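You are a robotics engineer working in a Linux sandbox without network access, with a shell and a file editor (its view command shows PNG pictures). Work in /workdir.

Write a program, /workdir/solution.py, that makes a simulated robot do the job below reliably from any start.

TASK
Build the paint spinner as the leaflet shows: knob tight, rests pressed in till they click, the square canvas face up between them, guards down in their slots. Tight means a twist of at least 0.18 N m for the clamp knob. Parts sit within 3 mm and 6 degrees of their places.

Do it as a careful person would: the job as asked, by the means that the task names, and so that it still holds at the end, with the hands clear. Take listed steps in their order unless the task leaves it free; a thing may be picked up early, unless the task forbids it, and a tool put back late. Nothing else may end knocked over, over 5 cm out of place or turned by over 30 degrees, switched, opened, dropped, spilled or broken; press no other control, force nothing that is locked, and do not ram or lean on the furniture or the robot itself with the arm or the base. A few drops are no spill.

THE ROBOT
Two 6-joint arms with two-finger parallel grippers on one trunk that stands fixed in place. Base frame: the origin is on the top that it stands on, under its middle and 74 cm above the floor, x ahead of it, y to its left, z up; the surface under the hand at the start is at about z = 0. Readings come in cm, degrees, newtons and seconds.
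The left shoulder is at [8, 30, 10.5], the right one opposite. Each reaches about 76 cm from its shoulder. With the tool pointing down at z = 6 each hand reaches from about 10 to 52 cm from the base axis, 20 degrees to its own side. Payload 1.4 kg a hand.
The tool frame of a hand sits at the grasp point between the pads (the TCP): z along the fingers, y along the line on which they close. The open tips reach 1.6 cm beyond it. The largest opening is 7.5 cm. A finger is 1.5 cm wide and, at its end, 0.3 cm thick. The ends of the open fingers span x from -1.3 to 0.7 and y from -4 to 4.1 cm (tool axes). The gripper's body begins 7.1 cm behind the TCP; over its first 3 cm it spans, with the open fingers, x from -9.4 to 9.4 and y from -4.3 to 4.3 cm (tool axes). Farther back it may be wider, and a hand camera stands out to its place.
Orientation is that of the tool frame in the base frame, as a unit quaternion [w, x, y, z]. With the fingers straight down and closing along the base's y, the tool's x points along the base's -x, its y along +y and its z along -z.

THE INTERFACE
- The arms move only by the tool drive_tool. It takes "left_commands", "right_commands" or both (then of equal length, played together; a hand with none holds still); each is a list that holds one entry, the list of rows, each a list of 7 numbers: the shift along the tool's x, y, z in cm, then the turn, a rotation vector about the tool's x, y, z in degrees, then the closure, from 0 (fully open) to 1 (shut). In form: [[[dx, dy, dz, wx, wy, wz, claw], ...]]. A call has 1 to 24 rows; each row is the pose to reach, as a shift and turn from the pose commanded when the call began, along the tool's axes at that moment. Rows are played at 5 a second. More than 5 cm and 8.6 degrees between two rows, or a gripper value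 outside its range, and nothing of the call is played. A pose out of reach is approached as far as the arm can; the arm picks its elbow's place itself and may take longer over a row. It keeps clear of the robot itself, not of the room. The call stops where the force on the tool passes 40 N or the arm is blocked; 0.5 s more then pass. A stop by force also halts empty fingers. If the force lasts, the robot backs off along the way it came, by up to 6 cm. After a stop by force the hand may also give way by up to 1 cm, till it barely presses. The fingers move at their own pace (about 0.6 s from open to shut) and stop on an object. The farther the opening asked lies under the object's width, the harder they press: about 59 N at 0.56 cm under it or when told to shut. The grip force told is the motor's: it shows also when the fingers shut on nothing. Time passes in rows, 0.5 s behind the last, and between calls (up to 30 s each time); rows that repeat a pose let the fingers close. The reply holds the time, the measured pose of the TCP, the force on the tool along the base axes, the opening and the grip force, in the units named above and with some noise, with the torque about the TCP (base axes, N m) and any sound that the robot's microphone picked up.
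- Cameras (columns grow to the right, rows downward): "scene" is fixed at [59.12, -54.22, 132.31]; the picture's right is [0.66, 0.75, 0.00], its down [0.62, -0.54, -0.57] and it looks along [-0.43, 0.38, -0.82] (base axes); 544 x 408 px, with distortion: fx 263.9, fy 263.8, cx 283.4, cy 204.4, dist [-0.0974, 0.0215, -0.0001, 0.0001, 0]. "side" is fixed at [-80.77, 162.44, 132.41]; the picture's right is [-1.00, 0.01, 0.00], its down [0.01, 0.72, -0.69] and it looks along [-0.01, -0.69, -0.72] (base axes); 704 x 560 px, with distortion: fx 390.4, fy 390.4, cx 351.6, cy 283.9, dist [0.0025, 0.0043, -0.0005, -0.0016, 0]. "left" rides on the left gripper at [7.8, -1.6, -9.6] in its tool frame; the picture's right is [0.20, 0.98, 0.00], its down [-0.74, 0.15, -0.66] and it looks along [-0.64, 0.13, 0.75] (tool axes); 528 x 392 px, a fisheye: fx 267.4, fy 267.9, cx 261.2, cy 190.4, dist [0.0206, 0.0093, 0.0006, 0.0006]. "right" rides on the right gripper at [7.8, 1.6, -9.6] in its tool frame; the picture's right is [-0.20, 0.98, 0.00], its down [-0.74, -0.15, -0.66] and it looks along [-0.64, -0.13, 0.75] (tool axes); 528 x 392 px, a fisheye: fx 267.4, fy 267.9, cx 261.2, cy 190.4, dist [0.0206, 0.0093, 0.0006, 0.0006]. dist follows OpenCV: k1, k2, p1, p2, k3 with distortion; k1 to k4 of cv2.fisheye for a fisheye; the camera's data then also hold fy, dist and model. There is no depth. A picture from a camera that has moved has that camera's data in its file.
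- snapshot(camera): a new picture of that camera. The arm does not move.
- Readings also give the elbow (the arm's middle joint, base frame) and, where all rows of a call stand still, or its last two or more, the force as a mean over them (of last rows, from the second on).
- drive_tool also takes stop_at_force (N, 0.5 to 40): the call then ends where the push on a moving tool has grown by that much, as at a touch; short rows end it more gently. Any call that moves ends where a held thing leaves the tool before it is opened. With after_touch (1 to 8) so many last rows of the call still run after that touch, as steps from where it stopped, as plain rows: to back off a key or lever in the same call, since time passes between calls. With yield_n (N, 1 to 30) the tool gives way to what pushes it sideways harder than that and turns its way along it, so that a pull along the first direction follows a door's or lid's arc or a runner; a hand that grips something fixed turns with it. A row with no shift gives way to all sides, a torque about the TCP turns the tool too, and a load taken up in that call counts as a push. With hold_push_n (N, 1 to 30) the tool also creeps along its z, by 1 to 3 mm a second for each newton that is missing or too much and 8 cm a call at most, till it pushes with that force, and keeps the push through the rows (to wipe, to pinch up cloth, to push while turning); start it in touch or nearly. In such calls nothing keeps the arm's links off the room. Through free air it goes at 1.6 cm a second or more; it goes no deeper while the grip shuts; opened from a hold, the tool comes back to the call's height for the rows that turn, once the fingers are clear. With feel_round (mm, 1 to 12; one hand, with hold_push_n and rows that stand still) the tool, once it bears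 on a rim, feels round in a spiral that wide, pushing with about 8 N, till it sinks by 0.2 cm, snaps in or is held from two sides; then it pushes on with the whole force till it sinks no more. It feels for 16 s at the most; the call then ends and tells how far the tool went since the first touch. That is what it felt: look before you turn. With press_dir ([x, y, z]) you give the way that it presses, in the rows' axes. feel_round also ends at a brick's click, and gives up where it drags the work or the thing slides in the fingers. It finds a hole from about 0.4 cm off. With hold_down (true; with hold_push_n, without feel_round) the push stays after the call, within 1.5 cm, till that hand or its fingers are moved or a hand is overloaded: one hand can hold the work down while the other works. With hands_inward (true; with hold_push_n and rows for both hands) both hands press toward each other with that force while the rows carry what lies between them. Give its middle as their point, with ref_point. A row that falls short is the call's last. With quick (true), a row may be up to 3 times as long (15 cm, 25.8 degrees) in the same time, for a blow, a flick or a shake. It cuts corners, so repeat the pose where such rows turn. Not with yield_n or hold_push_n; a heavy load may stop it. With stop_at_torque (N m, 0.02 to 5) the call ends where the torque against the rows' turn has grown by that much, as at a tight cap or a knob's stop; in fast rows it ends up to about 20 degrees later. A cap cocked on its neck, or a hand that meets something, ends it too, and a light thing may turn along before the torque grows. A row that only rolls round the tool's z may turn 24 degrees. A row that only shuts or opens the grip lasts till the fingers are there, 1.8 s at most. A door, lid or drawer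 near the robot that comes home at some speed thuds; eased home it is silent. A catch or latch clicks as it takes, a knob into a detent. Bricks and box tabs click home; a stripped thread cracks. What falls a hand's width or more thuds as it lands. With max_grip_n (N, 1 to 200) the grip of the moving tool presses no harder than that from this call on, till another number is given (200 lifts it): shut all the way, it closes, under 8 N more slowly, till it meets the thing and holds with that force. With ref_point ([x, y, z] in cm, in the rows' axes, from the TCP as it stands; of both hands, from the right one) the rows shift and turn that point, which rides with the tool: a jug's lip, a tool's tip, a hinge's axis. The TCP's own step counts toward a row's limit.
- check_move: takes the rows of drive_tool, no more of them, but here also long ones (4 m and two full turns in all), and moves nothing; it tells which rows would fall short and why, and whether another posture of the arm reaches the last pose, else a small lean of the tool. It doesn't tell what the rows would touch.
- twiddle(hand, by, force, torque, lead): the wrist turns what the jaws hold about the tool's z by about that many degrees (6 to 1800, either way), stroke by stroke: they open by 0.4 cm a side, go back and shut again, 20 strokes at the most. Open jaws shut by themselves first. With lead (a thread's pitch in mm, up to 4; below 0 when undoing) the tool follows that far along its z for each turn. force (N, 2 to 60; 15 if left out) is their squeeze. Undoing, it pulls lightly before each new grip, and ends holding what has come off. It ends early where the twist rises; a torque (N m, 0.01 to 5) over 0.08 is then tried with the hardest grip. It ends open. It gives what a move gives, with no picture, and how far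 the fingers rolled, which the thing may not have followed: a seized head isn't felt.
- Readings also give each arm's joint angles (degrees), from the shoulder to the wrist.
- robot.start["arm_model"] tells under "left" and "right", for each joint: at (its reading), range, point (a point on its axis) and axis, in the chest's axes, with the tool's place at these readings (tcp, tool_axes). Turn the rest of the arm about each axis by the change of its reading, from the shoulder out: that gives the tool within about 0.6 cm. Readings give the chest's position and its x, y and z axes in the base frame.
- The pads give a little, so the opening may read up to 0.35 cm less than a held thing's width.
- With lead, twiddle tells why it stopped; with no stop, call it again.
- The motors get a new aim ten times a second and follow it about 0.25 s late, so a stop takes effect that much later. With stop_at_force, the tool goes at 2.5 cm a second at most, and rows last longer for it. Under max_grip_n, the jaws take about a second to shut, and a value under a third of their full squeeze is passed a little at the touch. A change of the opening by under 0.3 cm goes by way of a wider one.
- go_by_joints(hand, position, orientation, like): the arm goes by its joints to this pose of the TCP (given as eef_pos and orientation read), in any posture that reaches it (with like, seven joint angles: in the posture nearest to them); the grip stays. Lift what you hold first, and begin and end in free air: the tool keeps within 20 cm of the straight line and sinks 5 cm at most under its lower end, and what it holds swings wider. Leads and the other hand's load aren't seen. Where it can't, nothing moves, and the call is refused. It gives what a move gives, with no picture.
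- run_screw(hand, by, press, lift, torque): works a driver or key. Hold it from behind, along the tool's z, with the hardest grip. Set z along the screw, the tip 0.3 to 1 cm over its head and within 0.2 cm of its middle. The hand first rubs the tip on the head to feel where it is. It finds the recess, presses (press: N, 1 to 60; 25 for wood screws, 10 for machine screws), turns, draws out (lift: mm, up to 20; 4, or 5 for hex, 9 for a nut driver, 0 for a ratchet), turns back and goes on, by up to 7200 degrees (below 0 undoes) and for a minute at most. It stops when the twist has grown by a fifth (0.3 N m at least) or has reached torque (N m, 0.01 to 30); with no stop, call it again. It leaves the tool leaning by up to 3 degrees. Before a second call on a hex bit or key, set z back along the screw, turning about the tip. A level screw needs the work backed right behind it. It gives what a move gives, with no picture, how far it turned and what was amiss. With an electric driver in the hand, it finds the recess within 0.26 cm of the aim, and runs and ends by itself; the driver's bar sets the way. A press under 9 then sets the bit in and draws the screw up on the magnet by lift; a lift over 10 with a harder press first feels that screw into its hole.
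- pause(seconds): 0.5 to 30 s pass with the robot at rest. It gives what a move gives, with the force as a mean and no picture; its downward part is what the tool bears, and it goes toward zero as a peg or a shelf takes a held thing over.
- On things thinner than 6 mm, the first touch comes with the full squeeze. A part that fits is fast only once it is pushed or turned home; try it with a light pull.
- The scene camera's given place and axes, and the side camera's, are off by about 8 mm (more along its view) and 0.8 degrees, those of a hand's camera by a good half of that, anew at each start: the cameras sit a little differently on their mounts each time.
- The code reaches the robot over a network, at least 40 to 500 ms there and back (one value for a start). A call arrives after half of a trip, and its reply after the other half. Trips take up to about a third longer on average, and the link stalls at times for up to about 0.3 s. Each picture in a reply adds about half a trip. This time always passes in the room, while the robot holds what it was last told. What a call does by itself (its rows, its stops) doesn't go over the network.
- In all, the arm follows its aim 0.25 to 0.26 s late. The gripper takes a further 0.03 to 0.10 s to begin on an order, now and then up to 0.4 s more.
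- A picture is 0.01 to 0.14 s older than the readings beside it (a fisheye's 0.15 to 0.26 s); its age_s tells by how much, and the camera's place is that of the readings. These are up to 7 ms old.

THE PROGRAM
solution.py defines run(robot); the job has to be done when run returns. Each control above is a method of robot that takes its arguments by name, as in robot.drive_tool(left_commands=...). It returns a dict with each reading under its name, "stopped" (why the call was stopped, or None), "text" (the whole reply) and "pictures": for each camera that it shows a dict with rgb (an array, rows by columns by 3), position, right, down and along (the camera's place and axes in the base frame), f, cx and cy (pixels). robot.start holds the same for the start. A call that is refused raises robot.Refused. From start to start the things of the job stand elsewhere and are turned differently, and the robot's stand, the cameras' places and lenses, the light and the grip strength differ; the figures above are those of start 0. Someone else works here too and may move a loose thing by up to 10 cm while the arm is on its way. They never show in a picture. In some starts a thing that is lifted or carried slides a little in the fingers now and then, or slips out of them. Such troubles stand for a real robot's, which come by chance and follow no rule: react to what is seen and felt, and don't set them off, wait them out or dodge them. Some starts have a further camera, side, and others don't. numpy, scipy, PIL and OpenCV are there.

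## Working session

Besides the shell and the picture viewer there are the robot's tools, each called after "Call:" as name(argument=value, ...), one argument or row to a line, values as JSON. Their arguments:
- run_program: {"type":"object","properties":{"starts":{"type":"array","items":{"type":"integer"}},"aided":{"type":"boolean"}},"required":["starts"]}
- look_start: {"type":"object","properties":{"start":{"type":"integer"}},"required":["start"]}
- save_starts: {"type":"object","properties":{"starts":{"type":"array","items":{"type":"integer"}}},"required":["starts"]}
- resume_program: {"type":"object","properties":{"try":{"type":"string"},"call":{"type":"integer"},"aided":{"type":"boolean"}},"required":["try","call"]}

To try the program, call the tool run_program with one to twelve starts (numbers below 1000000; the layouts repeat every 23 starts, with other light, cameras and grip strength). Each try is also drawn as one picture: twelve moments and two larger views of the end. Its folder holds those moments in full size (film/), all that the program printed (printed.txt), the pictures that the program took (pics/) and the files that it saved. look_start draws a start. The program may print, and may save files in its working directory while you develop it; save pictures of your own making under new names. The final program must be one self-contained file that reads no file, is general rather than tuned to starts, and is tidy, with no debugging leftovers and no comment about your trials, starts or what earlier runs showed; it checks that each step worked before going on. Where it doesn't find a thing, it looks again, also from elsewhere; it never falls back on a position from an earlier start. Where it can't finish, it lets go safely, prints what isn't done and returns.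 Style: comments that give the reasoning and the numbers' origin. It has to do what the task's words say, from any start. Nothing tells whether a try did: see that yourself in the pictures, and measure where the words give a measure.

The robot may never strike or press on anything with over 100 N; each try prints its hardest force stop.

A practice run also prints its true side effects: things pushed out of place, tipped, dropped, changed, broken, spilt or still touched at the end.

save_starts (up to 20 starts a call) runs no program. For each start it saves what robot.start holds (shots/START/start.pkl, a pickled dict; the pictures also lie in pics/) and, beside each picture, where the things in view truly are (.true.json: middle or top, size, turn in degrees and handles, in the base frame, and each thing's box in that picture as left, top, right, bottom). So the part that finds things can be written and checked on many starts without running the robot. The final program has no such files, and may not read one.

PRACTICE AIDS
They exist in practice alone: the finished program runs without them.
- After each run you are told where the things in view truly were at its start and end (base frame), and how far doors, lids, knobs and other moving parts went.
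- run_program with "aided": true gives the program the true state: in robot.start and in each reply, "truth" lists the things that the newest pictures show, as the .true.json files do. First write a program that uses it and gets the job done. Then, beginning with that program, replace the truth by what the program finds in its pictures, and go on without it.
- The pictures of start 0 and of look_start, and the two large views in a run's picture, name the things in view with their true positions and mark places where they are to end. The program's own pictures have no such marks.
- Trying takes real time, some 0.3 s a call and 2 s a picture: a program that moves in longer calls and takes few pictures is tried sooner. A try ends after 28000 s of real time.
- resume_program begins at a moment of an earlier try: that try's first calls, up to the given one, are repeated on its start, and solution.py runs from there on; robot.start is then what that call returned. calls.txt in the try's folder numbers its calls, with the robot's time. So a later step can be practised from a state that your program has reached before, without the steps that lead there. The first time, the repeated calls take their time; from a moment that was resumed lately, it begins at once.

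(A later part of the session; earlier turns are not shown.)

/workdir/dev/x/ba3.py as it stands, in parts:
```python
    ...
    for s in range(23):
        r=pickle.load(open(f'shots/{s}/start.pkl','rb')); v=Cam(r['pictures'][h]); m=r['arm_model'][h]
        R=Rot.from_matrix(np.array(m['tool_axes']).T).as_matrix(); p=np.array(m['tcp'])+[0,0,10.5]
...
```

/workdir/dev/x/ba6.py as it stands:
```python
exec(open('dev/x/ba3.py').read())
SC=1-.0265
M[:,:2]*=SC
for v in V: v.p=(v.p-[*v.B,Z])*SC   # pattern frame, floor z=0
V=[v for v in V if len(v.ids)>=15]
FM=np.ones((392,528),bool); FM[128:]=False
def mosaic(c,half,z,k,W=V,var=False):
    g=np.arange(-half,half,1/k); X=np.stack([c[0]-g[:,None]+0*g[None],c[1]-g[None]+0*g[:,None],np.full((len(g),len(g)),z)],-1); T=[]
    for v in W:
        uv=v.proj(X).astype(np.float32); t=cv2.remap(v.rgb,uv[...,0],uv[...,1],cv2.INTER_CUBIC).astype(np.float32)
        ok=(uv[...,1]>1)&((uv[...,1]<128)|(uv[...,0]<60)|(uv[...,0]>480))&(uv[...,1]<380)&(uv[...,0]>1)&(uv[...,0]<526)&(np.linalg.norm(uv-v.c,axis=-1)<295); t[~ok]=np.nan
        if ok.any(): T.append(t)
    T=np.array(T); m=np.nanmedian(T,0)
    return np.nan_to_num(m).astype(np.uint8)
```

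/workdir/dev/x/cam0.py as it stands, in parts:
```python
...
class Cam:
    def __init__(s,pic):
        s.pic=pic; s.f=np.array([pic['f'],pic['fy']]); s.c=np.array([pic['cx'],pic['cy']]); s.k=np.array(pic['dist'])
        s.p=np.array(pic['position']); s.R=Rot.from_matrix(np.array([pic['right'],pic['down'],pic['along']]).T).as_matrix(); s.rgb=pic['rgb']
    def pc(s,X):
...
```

View /workdir/dev/a.png

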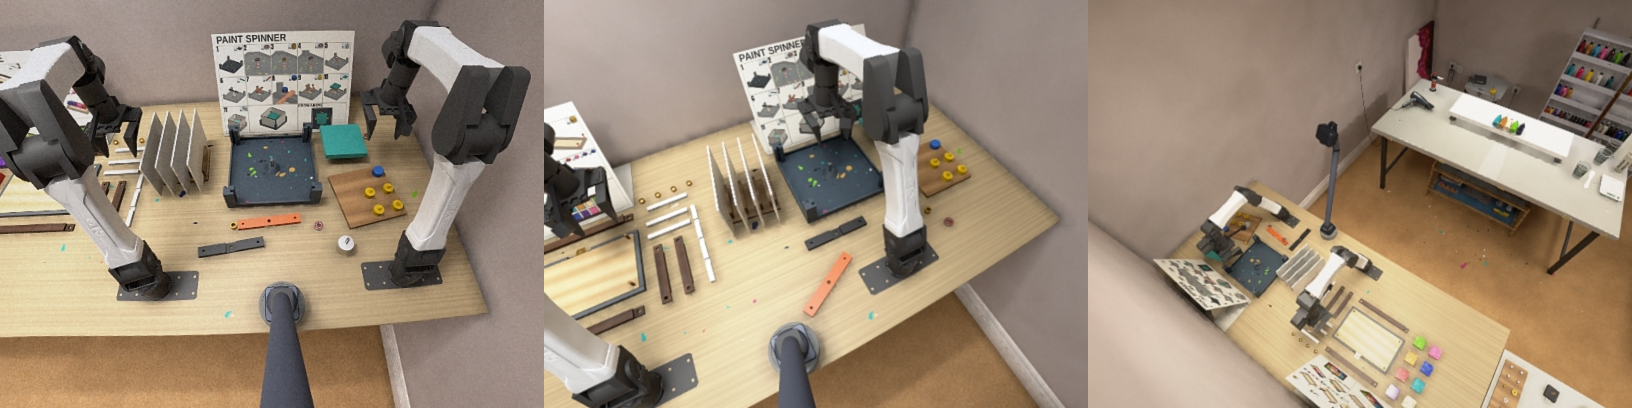

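```bash
cd /workdir; mkdir -p dev/src
python3 - <<'E'
exec(open('dev/x/ba6.py').read())
for i,m in enumerate(M):
    if i not in(1,14,16,18): print('(%.2f, %.2f, %.2f),'%(m[0]-.44,m[1]-.28,m[2]*.95),end=' ')
E
cat > dev/src/10_geom.py <<'E'
"""Builds the paint spinner: bearing, spacer, bearing, hub, black arm, orange arm,
knob, four rests, canvas, four guards.

Lengths are in cm, angles in degrees and forces in newtons, in the robot's base frame.
"""
import itertools

import cv2
import numpy as np
from scipy import ndimage
from scipy.optimize import least_squares
from scipy.spatial.transform import Rotation

UP = np.array([0.0, 0.0, 1.0])


class Trouble(Exception):
    """A step did not work; the text says what was seen or felt."""


# ---------------------------------------------------------------- geometry
# A pose is a 4 x 4 matrix. All helpers take stacks of them as well.

def turn(axis, angle):
    """The pose that turns about coordinate axis 0, 1 or 2."""
    a = np.radians(angle)
    pose = np.zeros(np.shape(a) + (4, 4)) + np.eye(4)
    i, j = (axis + 1) % 3, (axis + 2) % 3
    pose[..., i, i] = pose[..., j, j] = np.cos(a)
    pose[..., j, i] = np.sin(a)
    pose[..., i, j] = -np.sin(a)
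    return pose


def shift(vector):
    pose = np.zeros(np.shape(vector)[:-1] + (4, 4)) + np.eye(4)
    pose[..., :3, 3] = vector
    return pose


def twist(six):
    """The pose made of a shift and a rotation vector."""
    pose = shift(six[:3])
    pose[:3, :3] = cv2.Rodrigues(np.radians(six[3:]))[0]
    return pose


def untwist(pose):
    return np.r_[pose[:3, 3], Rotation.from_matrix(pose[:3, :3]).as_rotvec(degrees=True)]


def inverse(pose):
    return np.linalg.inv(pose)


def place(pose, points):
    """Points given in the frame of a pose, in the frame around it."""
    if np.ndim(points) == 1:
        return pose[..., :3, :3] @ np.asarray(points, float) + pose[..., :3, 3]
    return points @ np.swapaxes(pose[..., :3, :3], -1, -2) + pose[..., None, :3, 3]


def norm(vectors):
    return np.linalg.norm(vectors, axis=-1)


def unit(vectors):
    return vectors / (norm(vectors)[..., None] + 1e-12)


def wrap(angle, period=360):
    return (angle + period / 2) % period - period / 2


def heading(vector):
    return np.degrees(np.arctan2(vector[..., 1], vector[..., 0]))


def tilt(pose):
    """How far the z axis of a pose is from straight up."""
    return np.degrees(np.arccos(np.clip(pose[..., 2, 2], -1, 1)))


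def upright(point, yaw=0.0):
    return shift(point) @ turn(2, yaw)


def between(a, b, share):
    return a @ twist(share * untwist(inverse(a) @ b))


def grid(*axes):
    """All combinations of the values given, one in each row."""
    return np.stack(np.meshgrid(*axes, indexing="ij"), -1).reshape(-1, len(axes)).astype(float)


def hand_down(yaw, lean=0.0, toward=0.0):
    """The tool pointing down, its camera facing `yaw`, then leant to point `toward`."""
    return turn(2, toward) @ turn(1, -lean) @ turn(2, yaw - toward) @ turn(1, 180)


def solve(residuals, start, rounds=6):
    """Gauss-Newton steps; returns the solution and its information matrix."""
    x = np.array(start, float)
    for _ in range(rounds):
        r = residuals(x)
        jac = np.array([residuals(x + 1e-4 * e) - r for e in np.eye(len(x))]).T / 1e-4
        step = np.linalg.lstsq(jac, -r, rcond=None)[0]
        x += step
        if np.abs(step).max() < 2e-3:
            break
    return x, jac.T @ jac


class Solid:
    """A box or an upright cylinder about the origin of a pose, to be kept clear of."""

    def __init__(self, pose, half, is_round=False):
        self.pose, self.half, self.is_round = pose, np.array(half, float), is_round
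        self.inward = inverse(pose)

    @classmethod
    def spanning(cls, low, high, frame=np.eye(4)):
        low, high = np.array(low, float), np.array(high, float)
        return cls(frame @ shift((low + high) / 2), np.abs(high - low) / 2)

    def distance(self, points):
        p = place(self.inward, points)
        if self.is_round:
            d = np.stack([np.hypot(p[..., 0], p[..., 1]), np.abs(p[..., 2])], -1) - self.half[1:]
        else:
            d = np.abs(p) - self.half
        return norm(np.maximum(d, 0)) + np.minimum(d.max(-1), 0)

    def hides(self, eye, points):
        a = place(self.inward, eye)
        d = place(self.inward, points) - a + 1e-9
        near, far = (-self.half - a) / d, (self.half - a) / d
        enter, leave = np.minimum(near, far).max(-1), np.maximum(near, far).min(-1)
        return (enter < leave) & (enter < 1) & (leave > 0)


# -------------------------------------------------------------- kinematics
# The links are those of robot.start["arm_model"], with its idle third joint left out
# and the left arm's mirrored joints counted in the sense of the right arm's.

SIDE = {"left": 1, "right": -1}
LINKS = np.array([[6, 0, 10.5], [2, 0, 0], [0, 0, 26.404], [24.5, 0, 6], [0, 0, -7.4], [0, 0, 0]])
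SHOULDER_Y = 30.0
TCP = np.array([4.4, 0, 16.63])
Q_MIN = np.array([-148, -88, 2, -88, -88, -118.0])
Q_MAX = np.array([148, 118, 175, 88, 88, 118.0])


def chain(hand, q, link_errors=0.0):
    """The frames of the six joints and, last, that of the tool."""
    links = LINKS + link_errors
    turns = (turn(2, q[..., 0]), turn(1, q[..., 1]), turn(1, q[..., 2] - 90), turn(1, q[..., 3] - 90),
             turn(0, -q[..., 4]), turn(1, 180) @ turn(2, q[..., 5]))
    frames = [shift([0, SHOULDER_Y * SIDE[hand], 0])]
    for link, joint in zip(links, turns):
        frames.append(frames[-1] @ shift(link) @ joint)
    return frames[1:] + [frames[-1] @ shift(TCP)]


def joints_of(hand, pose):
    """The elbow-up joint angles that read as this tool pose; NaN out of reach."""
    wrist = place(pose, -TCP) - LINKS[0] - [0, SHOULDER_Y * SIDE[hand], 0]
    swing = heading(wrist)
    local = turn(2, -swing) @ pose
    sideways = np.degrees(np.arcsin(np.clip(-local[..., 1, 2], -1, 1)))
    pitch = np.arctan2(-local[..., 0, 2], -local[..., 2, 2])
    rolled = turn(1, 180) @ turn(0, sideways) @ turn(1, -np.degrees(pitch)) @ local
    out = norm(wrist[..., :2]) - LINKS[1, 0] - LINKS[4, 2] * np.sin(pitch)
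    high = wrist[..., 2] - LINKS[4, 2] * np.cos(pitch)
    upper, fore = norm(LINKS[2]), norm(LINKS[3])
    c = (out ** 2 + high ** 2 - upper ** 2 - fore ** 2) / (2 * upper * fore)
    bend = np.arccos(np.where(np.abs(c) <= 1, c, np.nan))
    shoulder = np.degrees(np.arctan2(out, high) - np.arctan2(fore * np.sin(bend), upper + fore * c))
    elbow = np.degrees(bend + np.arctan2(LINKS[3, 2], LINKS[3, 0]))
    return np.stack([swing, shoulder, elbow, np.degrees(pitch) + 180 - shoulder - elbow, sideways,
                     heading(rolled[..., :3, 0])], -1)


def room_in_joints(q):
    """Degrees left to the nearest joint stop; negative out of reach."""
    return np.nan_to_num(np.minimum(q - Q_MIN, Q_MAX - q).min(-1), nan=-99)


def hand_balls(hand, opening):
    """The hand as balls (x, y, z, radius) in the tool frame: the two wedge-shaped fingers
    (their outline is FINGER_EDGES), the gripper's body, the camera and the wrist motors."""
    balls = []
    for z in (1.42, 0.7, -0.2, -1.2, -2.4, -3.6, -4.9, -6.2):
        r = np.interp(z, [-7, -4.9, -1.2, 1.4], [1.3, 1.2, 0.4, 0.18])
        back = np.interp(z, [-7, 1.4], [-8.2, -0.75])
        for x in np.linspace(back + r, 0.58 - r, int((0.58 - back) / (0.7 + r)) + 1):
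            balls += [(x, s * (opening / 2 + r), z, r) for s in (-1, 1)]
    balls += [(x, y, -8.6, 1.6) for x, y in grid([-8, -5.6, -3.2, -0.8], [-2.8, 0, 2.8])]
    y = -1.6 * SIDE[hand]
    balls += [(7.9, y, -9.7, 2.3), (4.6, y / 2, -12.3, 1.5), (1.5, 0, -14, 1.5)]
    balls += [(-4.4, 0, -12, 3.4), (-4.4, 0, -16.6, 4.4)]
    return np.array(balls)


E
cat > dev/src/20_arm.py <<'E'
# ------------------------------------------------------------------ an arm

# What is wrong with an arm's readings, as one vector: six joint offsets, a shift of each
# link (the first moves the whole arm) and the shift and turn of the camera on its mount.
# The spreads follow the task's figures: 2 to 6 degrees at the hand, 4 mm at the camera.
OFFSETS, LINK_ERRORS, MOUNT_ERROR = slice(0, 6), slice(6, 24), slice(24, 30)
ERROR_SPREAD = np.r_[0.4, 0.4, 0.6, 3, 2.5, 3, 0.9, 0.9, 0.25, [0.12] * 15, 0.45, 0.3, 0.45, [0.3] * 3]
# How far each joint trails its command by friction, in the direction that it last went.
FRICTION = np.array([0.1, 0.18, 0.15, 0.42, 0.45, 0.45])
FULL_OPEN = 7.5


def camera_mount(hand):
    """The hand camera in the tool frame, as the task gives it (right, down, along)."""
    s = SIDE[hand]
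    pose = shift([7.82, -1.62 * s, -9.6])
    axes = [[0.2029 * s, -0.7388, -0.6427], [0.9792, 0.153 * s, 0.1332 * s], [0, -0.6564, 0.7544]]
    pose[:3, :3] = Rotation.from_matrix(axes).as_matrix()
    return pose


class Arm:
    """Moves one arm by true poses: its readings are corrected by `errors`."""

    def __init__(self, robot, hand, solids):
        self.robot, self.hand, self.solids = robot, hand, solids
        self.other = None
        self.errors = np.zeros(len(ERROR_SPREAD))
        self.foot = LINKS[0] * [1, 0, 0] + [0, SHOULDER_Y * SIDE[hand], 0]
        self.load = np.zeros((0, 4))
        self.opening = FULL_OPEN
        self.take_readings(robot.start)
        self.read_mount = inverse(chain(hand, self.q)[-1]) @ pose_of_picture(robot.start["pictures"][hand])
        self.command = self.aim = self.q
        self.last_way = np.zeros(6)
        self.droop = np.zeros(6)

    # Readings and model

    def take_readings(self, reply):
        self.reply = reply
        a, s = reply[self.hand + "_joint angles"], -SIDE[self.hand]
        rough = np.array([s * a[0], a[1], a[3], a[4], s * (a[5] - 90), s * a[6]])
        # The angles come rounded to 0.1 degree; the finer position makes up for that.
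        tip = np.array(reply[self.hand + "_eef_pos"])
        self.q = solve(lambda q: np.r_[(q - rough) / 0.03, (chain(self.hand, q)[-1][:3, 3] - tip) / 0.01],
                       rough, 1)[0]
        self.width = reply[self.hand + "_grip_width"]
        self.force = np.array(reply.get(self.hand + "_mean force", reply[self.hand + "_wrist_force"]))

    def frames(self, q, errors=None):
        e = self.errors if errors is None else errors
        return chain(self.hand, q + e[OFFSETS], e[LINK_ERRORS].reshape(6, 3))

    def tool(self, q=None):
        return self.frames(self.q if q is None else q)[-1]

    def mount(self, errors=None):
        return camera_mount(self.hand) @ twist((self.errors if errors is None else errors)[MOUNT_ERROR])

    def joints_for(self, pose):
        """The readings at which the tool truly has this pose."""
        back = shift(-self.errors[LINK_ERRORS][:3])
        wanted = joints_of(self.hand, back @ pose)
        q = wanted - self.errors[OFFSETS]
        return q + wanted - joints_of(self.hand, back @ self.tool(q))

    def jacobian(self, q, point=(0, 0, 0)):
        """How a point of the tool moves, in cm for a degree of each joint."""
        here = place(self.tool(q), np.array(point))
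        return (place(self.tool(q + 0.01 * np.eye(6)), np.array(point)) - here).T / 0.01

    # Keeping clear

    def balls(self, q, opening=None, load=None):
        """Centres and radii of balls that cover upper arm and forearm (12), then hand and load."""
        f = self.frames(q)
        held = np.vstack([hand_balls(self.hand, max(self.width, self.opening) if opening is None else opening),
                          self.load if load is None else load])
        upper = np.outer(np.linspace(0.2, 1, 5), LINKS[2])
        fore = np.c_[np.linspace(0, 24.5, 7), np.zeros(7), np.full(7, 6.0)]
        centres = np.concatenate([place(f[1], upper), place(f[2], fore), place(f[6], held[:, :3])], -2)
        return centres, np.r_[4, 3.6, 3.6, 4.2, 5.5, 5.2, 4.6, 3.6, 3.4, 3.4, 3.8, 4.6, held[:, 3]]

    def clearance(self, q, opening=None, load=None, ignore=()):
        """The least distance to the room, the parts, the other arm and the arm's own foot."""
        centres, radii = self.balls(np.nan_to_num(q), opening, load)
        low, high = centres.reshape(-1, 3).min(0) - 10, centres.reshape(-1, 3).max(0) + 10
        gaps = np.full(centres.shape[:-1], 20.0)
        for name, solid in self.solids.items():
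            if not name.startswith(tuple(ignore)) and solid.distance((low + high) / 2) < norm(high - low) / 2:
                gaps = np.minimum(gaps, solid.distance(centres))
        for centre, radius in zip(*self.other.coarse_balls()):
            if np.all((low < centre) & (centre < high)):
                gaps = np.minimum(gaps, norm(centres - centre) - radius)
        hand = centres[..., 11:, :]
        own = Solid(shift(self.foot + 7.5 * UP), [5.5, 5.5, 7.5], True).distance(hand)
        for i in range(4):
            own = np.minimum(own, norm(hand - centres[..., i, None, :]) - radii[i] - 0.5)
        gaps[..., 11:] = np.minimum(gaps[..., 11:], own)
        return np.where(room_in_joints(q) > 0.7, (gaps - radii).min(-1), -99)

    def coarse_balls(self):
        """Fewer, larger balls, as an obstacle for the other arm."""
        centres, radii = self.balls(self.q)
        kept = []
        for i in np.argsort(-radii):
            if all(norm(centres[i] - centres[k]) + radii[i] > max(radii[k], 1.5) + 0.7 for k in kept):
                kept.append(i)
        return centres[kept], np.maximum(radii[kept], 1.5) + 0.7

    def find_way(self, goal, margin=2.5):
        """Corners of a free way in joint space, from two trees grown toward each other.
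        Close to either end the way may be as near to things as that end is."""
        ends = np.array([self.aim, goal])
        end_gaps, end_tips = self.clearance(ends) - 0.15, self.tool(ends)[:, :3, 3]
        end_gaps[0] = self.clearance(np.clip(self.aim, Q_MIN + 1, Q_MAX - 1)) - 0.4

        def free(a, b):
            q = np.clip(np.linspace(a, b, int(np.abs(b - a).max() / 2.5) + 3), Q_MIN + 1, Q_MAX - 1)
            away = norm(self.tool(q)[:, None, :3, 3] - end_tips)
            return np.all(self.clearance(q) >= np.minimum(margin, (end_gaps + 0.2 * away).min(1)))

        rng = np.random.default_rng(0)
        trees = [[[ends[0]]], [[ends[1]]]]
        way = list(ends) if free(*ends) else None
        for attempt in range(400):
            if way:
                break
            via = ends[0] + rng.uniform(-0.1, 1.1) * (ends[1] - ends[0])
            via += rng.normal([0, -8, -4, -10, 0, 0], np.array([5, 8, 8, 12, 10, 15]) * (1 + attempt / 50))
            via = np.clip(via, Q_MIN + 3, Q_MAX - 3)
            found = []
            for tree in trees:
                nearest = min(tree, key=lambda branch: norm(branch[-1] - via))
                for branch in [tree[0]] + [nearest] * (nearest is not tree[0]):
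                    if free(branch[-1], via):
                        tree.append(branch + [via])
                        found.append(branch)
                        break
            if len(found) == 2:
                way = found[0] + [via] + found[1][::-1]
        if not way:
            raise Trouble(f"no free way for the {self.hand} arm")
        return way

    # Moving

    def send(self, commands, openings=None, **options):
        """Plays joint commands as rows. Returns why it was stopped, or None."""
        openings = np.broadcast_to(self.opening if openings is None else openings, len(commands))
        # Twenty rows of 8 degrees stay under the half turn that a rotation vector can hold.
        for first in range(0, len(commands), 20):
            part = np.clip(commands[first:first + 20], Q_MIN + 0.1, Q_MAX - 0.1)
            poses = inverse(chain(self.hand, self.command)[-1]) @ chain(self.hand, part)[-1]
            claws = np.clip(1 - openings[first:first + 20] / FULL_OPEN, 0, 1)
            rows = [[*untwist(pose).tolist(), float(claw)] for pose, claw in zip(poses, claws)]
            self.take_readings(self.robot.drive_tool(**{self.hand + "_commands": [rows]}, **options))
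            self.command, self.opening = part[-1], float(openings[first + len(part) - 1])
            if self.reply["stopped"]:
                self.forget_command()
                return self.reply["stopped"]
        return None

    def forget_command(self):
        """After a stop the robot takes the measured pose as the commanded one."""
        self.command = self.aim = self.q
        self.last_way = np.zeros(6)
        self.droop = np.zeros(6)

    def follow(self, path, rest=0, openings=None, **options):
        """Goes through joint angles, leading each joint by its friction so that it keeps up."""
        commands = []
        for q in path:
            self.last_way = np.clip(self.last_way + (q - self.aim) / 0.08, -1, 1)
            self.aim = q
            commands.append(q + self.droop + FRICTION * self.last_way)
        return self.send(np.array(commands + commands[-1:] * rest), openings, **options)

    def paced(self, path, step):
        """Rows along a finely sampled path, at most `step` cm or 7 degrees each, eased at both ends."""
        poses = chain(self.hand, path)[-1]
        moves = inverse(poses[:-1]) @ poses[1:]
        angles = np.degrees(Rotation.from_matrix(moves[:, :3, :3]).magnitude())
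        rows = np.max([norm(moves[:, :3, 3]) / step, angles / min(6.8, 4 * step),
                       np.abs(np.diff(path, axis=0)).max(1) / 10], 0)
        done = np.r_[0, np.cumsum(rows + 1e-9)]
        pace = np.r_[0.35, 0.7, np.ones(max(0, int(np.ceil(done[-1] - 2)))), 0.65, 0.3]
        at = np.cumsum(pace) / pace.sum() * done[-1]
        return np.stack([np.interp(at, done, joint) for joint in path.T], -1)

    def travel(self, goal, opening=None, rest=0):
        """Goes to joint angles by a free way; slower with a load, so that it keeps its seat."""
        way = self.find_way(goal)
        path = np.vstack([np.linspace(a, b, 30) for a, b in zip(way, way[1:])])
        stopped = self.follow(self.paced(path, 2.8 if len(self.load) else 4.0), rest, opening)
        if stopped:
            raise Trouble(stopped)

    def straight(self, pose, step=1.0, rest=0, opening=None, **options):
        """Takes the tool to a pose along a line. Returns why it was stopped, or None."""
        start = self.tool(self.aim)
        path = self.joints_for(np.array([between(start, pose, s) for s in np.linspace(0, 1, 13)]))
        if room_in_joints(path).min() < -3:
            raise Trouble(f"a straight move leaves the {self.hand} arm's reach")
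        return self.follow(self.paced(path, step), rest, opening, **options)

    def settle(self, pose, point=(0, 0, 0), within=0.06, rounds=4):
        """Brings a point of the tool over where it would be at `pose`, going by the readings.
        The three big joints stick and jump on small steps, so the wrist does the last 4 mm."""
        point = np.array(point, float)
        for _ in range(rounds):
            miss = place(pose, point) - place(self.tool(), point)
            if norm(miss[:2]) < within and abs(miss[2]) < 0.3:
                break
            jac, step = self.jacobian(self.q, point), np.zeros(6)
            if norm(miss[:2]) > 0.4 or abs(miss[2]) > 0.3:
                step[:3] = np.linalg.solve(jac[:, :3], miss)
            else:
                use = jac[:2, 3:5]
                step[3:5] = np.linalg.solve(use.T @ use + 0.004 * np.eye(2), use.T @ miss[:2])
                step[np.abs(step) * norm(jac[:2].T) < 0.03] = 0
            self.accept_position()
            self.follow(np.linspace(self.q, self.q + step, 4)[1:], 2)
        self.accept_position()

    def accept_position(self):
        """In free air, puts what the arm is off its aim down to droop, which later moves make up for."""
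        self.droop = np.clip(self.droop + self.aim - self.q, -4, 4)
        self.aim = self.q

    def grip(self, opening, force=200):
        self.send(np.array([self.command] * 2), opening, max_grip_n=force)
        return self.width

    def look(self):
        """A picture from this hand. It is 0.2 s old, about the age of the last readings, so its
        joint angles are taken as the mean of those and the ones that come with it."""
        picture = self.robot.snapshot(camera=self.hand)["pictures"][self.hand]
        q = joints_of(self.hand, pose_of_picture(picture) @ inverse(self.read_mount))
        return self.view_of(picture, (q + self.q) / 2 if np.abs(q - self.q).max() < 0.5 else q)

    def view_of(self, picture, q):
        return View(picture, self, q)


E
cat > dev/src/30_view.py <<'E'
# ---------------------------------------------------------------- pictures

def pose_of_picture(picture):
    pose = shift(picture["position"])
    axes = np.array([picture["right"], picture["down"], picture["along"]]).T
    pose[:3, :3] = Rotation.from_matrix(axes).as_matrix()
    return pose


def sample(image, pixels):
    """Image values at a rows-by-columns array of fractional pixels."""
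    p = pixels.astype(np.float32)
    return cv2.remap(image, p[..., 0], p[..., 1], cv2.INTER_LINEAR, borderMode=cv2.BORDER_CONSTANT)


class View:
    """A fisheye picture from a hand, and the true pose of the camera that took it."""

    def __init__(self, picture, arm, q):
        self.rgb, self.arm, self.q, self.width = picture["rgb"], arm, q, arm.width
        self.focal = np.array([picture["f"], picture["fy"]])
        self.centre = np.array([picture["cx"], picture["cy"]])
        self.lens = np.r_[np.array(picture["dist"])[::-1], 1]
        self.maps = {}
        self.update_pose()

    def update_pose(self):
        self.pose = self.arm.tool(self.q) @ self.arm.mount()
        self.clear = self.clear_of_hand(self.width)

    @property
    def eye(self):
        return self.pose[:3, 3]

    def pixels(self, points, pose=None):
        p = place(inverse(self.pose if pose is None else pose), points)
        r = np.hypot(p[..., 0], p[..., 1]) + 1e-9
        angle = np.arctan2(r, p[..., 2])
        return p[..., :2] * (angle * np.polyval(self.lens, angle ** 2) / r)[..., None] * self.focal + self.centre

    def rays(self, pixels):
        m = (np.asarray(pixels, float) - self.centre) / self.focal
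        angle = bent = norm(m) + 1e-9
        for _ in range(5):
            angle = bent / np.polyval(self.lens, angle ** 2)
        local = np.concatenate([m * (np.sin(angle) / bent)[..., None], np.cos(angle)[..., None]], -1)
        return local @ self.pose[:3, :3].T

    def at_height(self, pixels, z):
        rays = self.rays(pixels)
        return self.eye + rays * ((z - self.eye[2]) / np.minimum(rays[..., 2], -0.02))[..., None]

    def clear_of_hand(self, opening):
        """1 where the picture shows neither its black corners nor the hand itself."""
        clear = np.zeros(self.rgb.shape[:2], np.uint8)
        cv2.circle(clear, tuple(int(c) for c in self.centre), int(1.1 * self.focal[0]), 1, -1)
        mount, y = self.arm.mount(), opening / 2
        # Cross-sections of a finger: z, x of its back edge, thickness.
        cuts = [(1.6, -0.75, 0.33), (-1.25, -3.1, 0.8), (-5.2, -6.5, 2.6), (-7.3, -7, 2.6)]
        shapes = [np.array([(x, s * (y + t), z) for z, back, thick in pair
                            for x, t in ((0.58, 0), (0.58, thick), (back, 0), (back, 0.3))])
                  for s in (-1, 1) for pair in zip(cuts, cuts[1:])]
        shapes.append(grid([0.6, -3], np.linspace(-5, 5, 9), [-6.3, -12]))
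        for corners in shapes:
            hull = cv2.convexHull(np.round(self.pixels(corners, mount)).astype(np.int32))
            cv2.fillConvexPoly(clear, hull, 0)
        return cv2.erode(clear, np.ones((5, 5), np.uint8), borderValue=0)

    def shows(self, points, pose=None):
        p = np.round(self.pixels(points, pose)).astype(int)
        rows, columns = self.clear.shape
        return self.clear[np.clip(p[..., 1], 0, rows - 1), np.clip(p[..., 0], 0, columns - 1)] > 0

    def plan(self, image, frame, half, scale):
        """`image` laid out on the x-y plane of `frame`, `scale` px to the cm, rows along x."""
        axis = np.arange(-half, half, 1 / scale)
        coarse = np.linspace(axis[0], axis[-1], 41)
        pixels = self.pixels(place(frame, grid(coarse, coarse, [0]))).reshape(41, 41, 2).astype(np.float32)
        index = grid(*[np.linspace(0, 40, len(axis))] * 2).T.reshape(2, len(axis), -1)
        pixels = np.stack([ndimage.map_coordinates(pixels[..., k], index, order=1) for k in (0, 1)], -1)
        return sample(image, pixels), sample(self.clear, pixels) > 0


# ------------------------------------------------------------- calibration

# The straight edges of the right hand's fingers that its camera sees in outline, triangulated
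# from pictures at several openings: two ends (tool frame, fingers shut), which finger, and on
# which side (in y) the air is. The left hand is the mirror image.
FINGER_EDGES = [
    ((0.57, -0.38, 1.00), (0.60, -0.75, -1.25), -1, -1), ((0.60, -0.75, -1.25), (0.57, -2.34, -4.97), -1, -1),
    ((0.57, -2.34, -4.97), (0.40, -2.51, -7.15), -1, -1), ((0.51, 0.40, 1.06), (0.54, 0.79, -1.21), 1, 1),
    ((0.54, 0.79, -1.21), (0.55, 2.58, -5.50), 1, 1), ((0.55, 2.58, -5.50), (0.49, 2.58, -6.45), 1, 1),
    ((0.51, -0.06, 1.60), (-0.71, 0.02, 1.34), -1, 1), ((-0.71, 0.02, 1.34), (-5.34, -0.25, -3.86), -1, 1),
    ((0.51, 0.06, 1.60), (-0.71, -0.02, 1.34), 1, -1), ((-0.71, -0.02, 1.34), (-5.34, 0.25, -3.86), 1, -1)]

# The spinner base in its own frame (origin on the bench under the pin), measured from pictures.
TRAY_Z, SEAT_Z, PIN_TOP = 1.4, 2.6, 5.6
BASE_HALF, POST_INNER, POST_TOP, SLOT_AT = 12.8, 10.1, 7.5, 11.8
# The paint marks printed on its tray, as the leaflet also shows them: x, y and area.
MARKS = np.array([
    @@MARKS@@])
MARK_POINTS = np.c_[MARKS[:, :2], np.full(len(MARKS), TRAY_Z)]


def measure_fingers(view):
    """Where the camera sits relative to the open fingers, from their dark outline.
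    Returns the mount's error and a matrix that weighs deviations from it, or None."""
    mirror = np.array([1, -SIDE[view.arm.hand], 1])
    points, along, air = [], [], []
    for a, b, finger, side in FINGER_EDGES:
        a, b = np.array(a), np.array(b)
        for share in np.linspace(0.15, 0.82, int(2 * norm(b - a)) + 2):
            points.append(mirror * (a + share * (b - a) + [0, finger * view.width / 2, 0]))
            along.append(mirror * (b - a))
            air.append(side * mirror[1])
    points, air, nominal = np.array(points), np.array(air), camera_mount(view.arm.hand)
    tangents = unit(view.pixels(points + 0.01 * np.array(along), nominal) - view.pixels(points, nominal))
    normals = np.c_[tangents[:, 1], -tangents[:, 0]] * air[:, None]
    grey = view.rgb.astype(np.float32).mean(2)
    soft = cv2.GaussianBlur(np.log(grey + 10), (0, 0), 2)
    shifts = grid(*[np.arange(-1.5, 1.51, 0.15)] * 3)
    tried = view.pixels(points, nominal @ shift(shifts))
    contrast = np.minimum(sample(soft, tried + 3 * normals) - sample(soft, tried - 3 * normals), 0.6)
    error = np.r_[shifts[contrast.sum(1).argmax()], 0, 0, 0]
    for reach in (8, 5, 3, 2):
        at, steps = view.pixels(points, nominal @ twist(error)), np.arange(-reach, reach + 0.01, 0.2)
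        profile = sample(grey, at[:, None] + steps[:, None] * normals[:, None])
        found = at + normals * steps[ndimage.gaussian_filter1d(profile, 4, order=1).argmax(1), None]

        def misses(e):
            return ((view.pixels(points, nominal @ twist(e)) - found) * normals).sum(1)

        fit = least_squares(lambda e: np.r_[misses(e), 0.3 * e / ERROR_SPREAD[MOUNT_ERROR]], error,
                            loss="cauchy", f_scale=reach / 4)
        error = fit.x
    if np.mean(np.abs(misses(error)) < 0.8) < 0.75:
        return None
    # The outline itself is known to about 0.3 mm and 0.15 degree.
    spread = 0.25 * inverse(fit.jac.T @ fit.jac) + np.diag([0.03] * 3 + [0.15] * 3) ** 2
    return error, inverse(np.linalg.cholesky(spread))


def find_spots(view, frame, half, scale):
    """Bright spots on a blue-grey ground about the origin of `frame`: places (base frame) and areas."""
    plan, shown = view.plan(view.rgb, frame, half, scale)
    ground = cv2.medianBlur(plan, int(2.1 * scale) * 2 + 1).astype(np.float32)
    excess = cv2.GaussianBlur((plan - ground).max(2), (0, 0), 0.8)
    spoilt = ~shown | (plan.sum(2) < 0.6 * ground.sum(2)) | (ground[..., 2] < ground[..., 0])
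    labels = ndimage.label(excess > 15)[0]
    spots = []
    for number, box in enumerate(ndimage.find_objects(labels), 1):
        box = tuple(slice(max(s.start - 4, 0), s.stop + 4) for s in box)
        inside = labels[box] == number
        peak = excess[box][inside].max()
        if peak < 25 or max(inside.shape) > 4 * scale or spoilt[box][ndimage.binary_dilation(inside, iterations=3)].any():
            continue
        weight = np.clip((excess[box] / peak - 0.3) / 0.4, 0, 1) * inside
        middle = (np.array(ndimage.center_of_mass(weight)) + [box[0].start, box[1].start]) / scale - half
        spots.append([*place(frame, np.r_[middle, 0]), weight.sum() / scale ** 2])
    spots = np.reshape(spots, (-1, 4))
    return spots[:, :3], spots[:, 3]


def guess_base(view):
    """The rough pose of the base, from any two spots that could be two of its larger marks."""
    ahead = view.at_height([view.centre[0], 90], TRAY_Z)
    spots, areas = find_spots(view, shift(ahead), 30, 9)
    best, best_score = None, 5.5
    for i, j in itertools.combinations(np.flatnonzero(MARKS[:, 2] > 0.55), 2):
        span = MARK_POINTS[j] - MARK_POINTS[i]
        like = [np.flatnonzero(np.abs(np.log(areas / MARKS[k, 2])) < 0.6) for k in (i, j)]
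        for a, b in itertools.product(*like):
            if abs(norm(spots[b] - spots[a]) / norm(span) - 1) < 0.12:
                pose = (upright((spots[a] + spots[b]) / 2, heading(spots[b] - spots[a]) - heading(span))
                        @ shift(-(MARK_POINTS[i] + MARK_POINTS[j]) / 2))
                gaps = norm(place(pose, MARK_POINTS)[:, None] - spots).min(1)
                score = np.exp(-(gaps / 0.6) ** 2).sum()
                if score > best_score:
                    best, best_score = pose, score
    return best


class Sighting:
    """The base as one picture shows it: its pose in the camera's frame, and how sure that is."""

    def __init__(self, view, seen, information, marks):
        self.view, self.seen, self.information, self.marks = view, seen, information, marks


def sight_base(view, base, slack=(0.2, 0.3), least=4):
    """Fits the marks to the spots in a picture. `slack` is how far (cm, degrees) the base may
    seem off `base`. Returns None unless at least `least` marks fit to a pixel."""
    seen, taken = inverse(view.pose) @ base, view.pose
    prior, error = np.repeat(slack, 3), np.zeros(6)
    for gate in (0.8, 0.5, 0.3) if slack[0] > 0.5 else (0.55,):
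        view.pose = base @ inverse(seen @ twist(error))
        spots, areas = find_spots(view, base @ shift(TRAY_Z * UP), 13, 13)
        pixels, view.pose = view.pixels(spots), taken
        if len(spots) < least:
            return None
        gaps = norm(place(base, MARK_POINTS)[:, None] - spots)
        nearest = gaps.argmin(1)
        # A mark that is partly hidden has the wrong area, and its middle would mislead.
        used = (gaps.min(1) < gate) & (np.abs(areas[nearest] - MARKS[:, 2]) < 0.13 + 0.17 * MARKS[:, 2])

        def misses(e):
            return view.pixels(MARK_POINTS[used], inverse(seen @ twist(e))) - pixels[nearest[used]]

        while True:
            if used.sum() < min(least, 6):
                return None
            error, information = solve(lambda e: np.r_[misses(e).ravel() / 0.25, e / prior], error)
            off = norm(misses(error))
            if off.max() < 0.8:
                break
            used[np.flatnonzero(used)[off.argmax()]] = False
    if used.sum() < least:
        return None
    return Sighting(view, seen @ twist(error), information - np.diag(0.99 / prior ** 2), used.sum())


def calibrate(arm, fingers, sightings, base, base_is_known):
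    """Sets the arm's errors so that all its sightings show the base in one place; returns that
    place. The first arm to be calibrated settles where the base is, and the second goes by it."""
    q = np.array([s.view.q for s in sightings])
    # Gear play and the age of a picture leave about 0.7 mm and 0.15 degree that no model explains.
    play = np.diag([0.07] * 3 + [0.15] * 3) ** 2
    weights = [inverse(np.linalg.cholesky(inverse(s.information) + play)) for s in sightings]

    def moved_base(x):
        return base @ upright([x[-3], x[-2], 0], x[-1])

    def residuals(x):
        errors = x[:-3]
        expected = inverse(arm.frames(q, errors)[-1] @ arm.mount(errors)) @ moved_base(x)
        misses = [w @ untwist(inverse(s.seen) @ e) for w, s, e in zip(weights, sightings, expected)]
        return np.concatenate(misses + [errors / ERROR_SPREAD, fingers[1] @ (errors[MOUNT_ERROR] - fingers[0]),
                                        x[-3:] / (0.001 if base_is_known else 20)])

    x = solve(residuals, np.r_[arm.errors, 0, 0, 0], 3)[0]
    arm.errors = x[:-3]
    return moved_base(x)


E
```

```text
(10.89, -3.55, 0.56), (8.64, 2.00, 1.10), (8.76, -1.44, 0.10), (8.15, -4.30, 0.10), (5.71, 7.04, 1.24), (6.42, -5.40, 0.41), (6.53, -2.88, 0.11), (4.56, 0.26, 0.41), (3.87, -1.00, 0.14), (3.04, 5.40, 0.15), (3.03, -5.77, 0.12), (2.76, -10.28, 0.40), (0.17, 6.39, 1.11), (-0.82, -5.90, 2.46), (-2.77, 5.01, 0.32), (-2.90, -7.02, 0.25), (-4.19, -11.38, 0.42), (-4.83, -9.67, 0.17), (-7.55, -5.13, 0.11), (-9.09, 4.50, 0.20), (-11.49, 7.23, 0.52), 
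```

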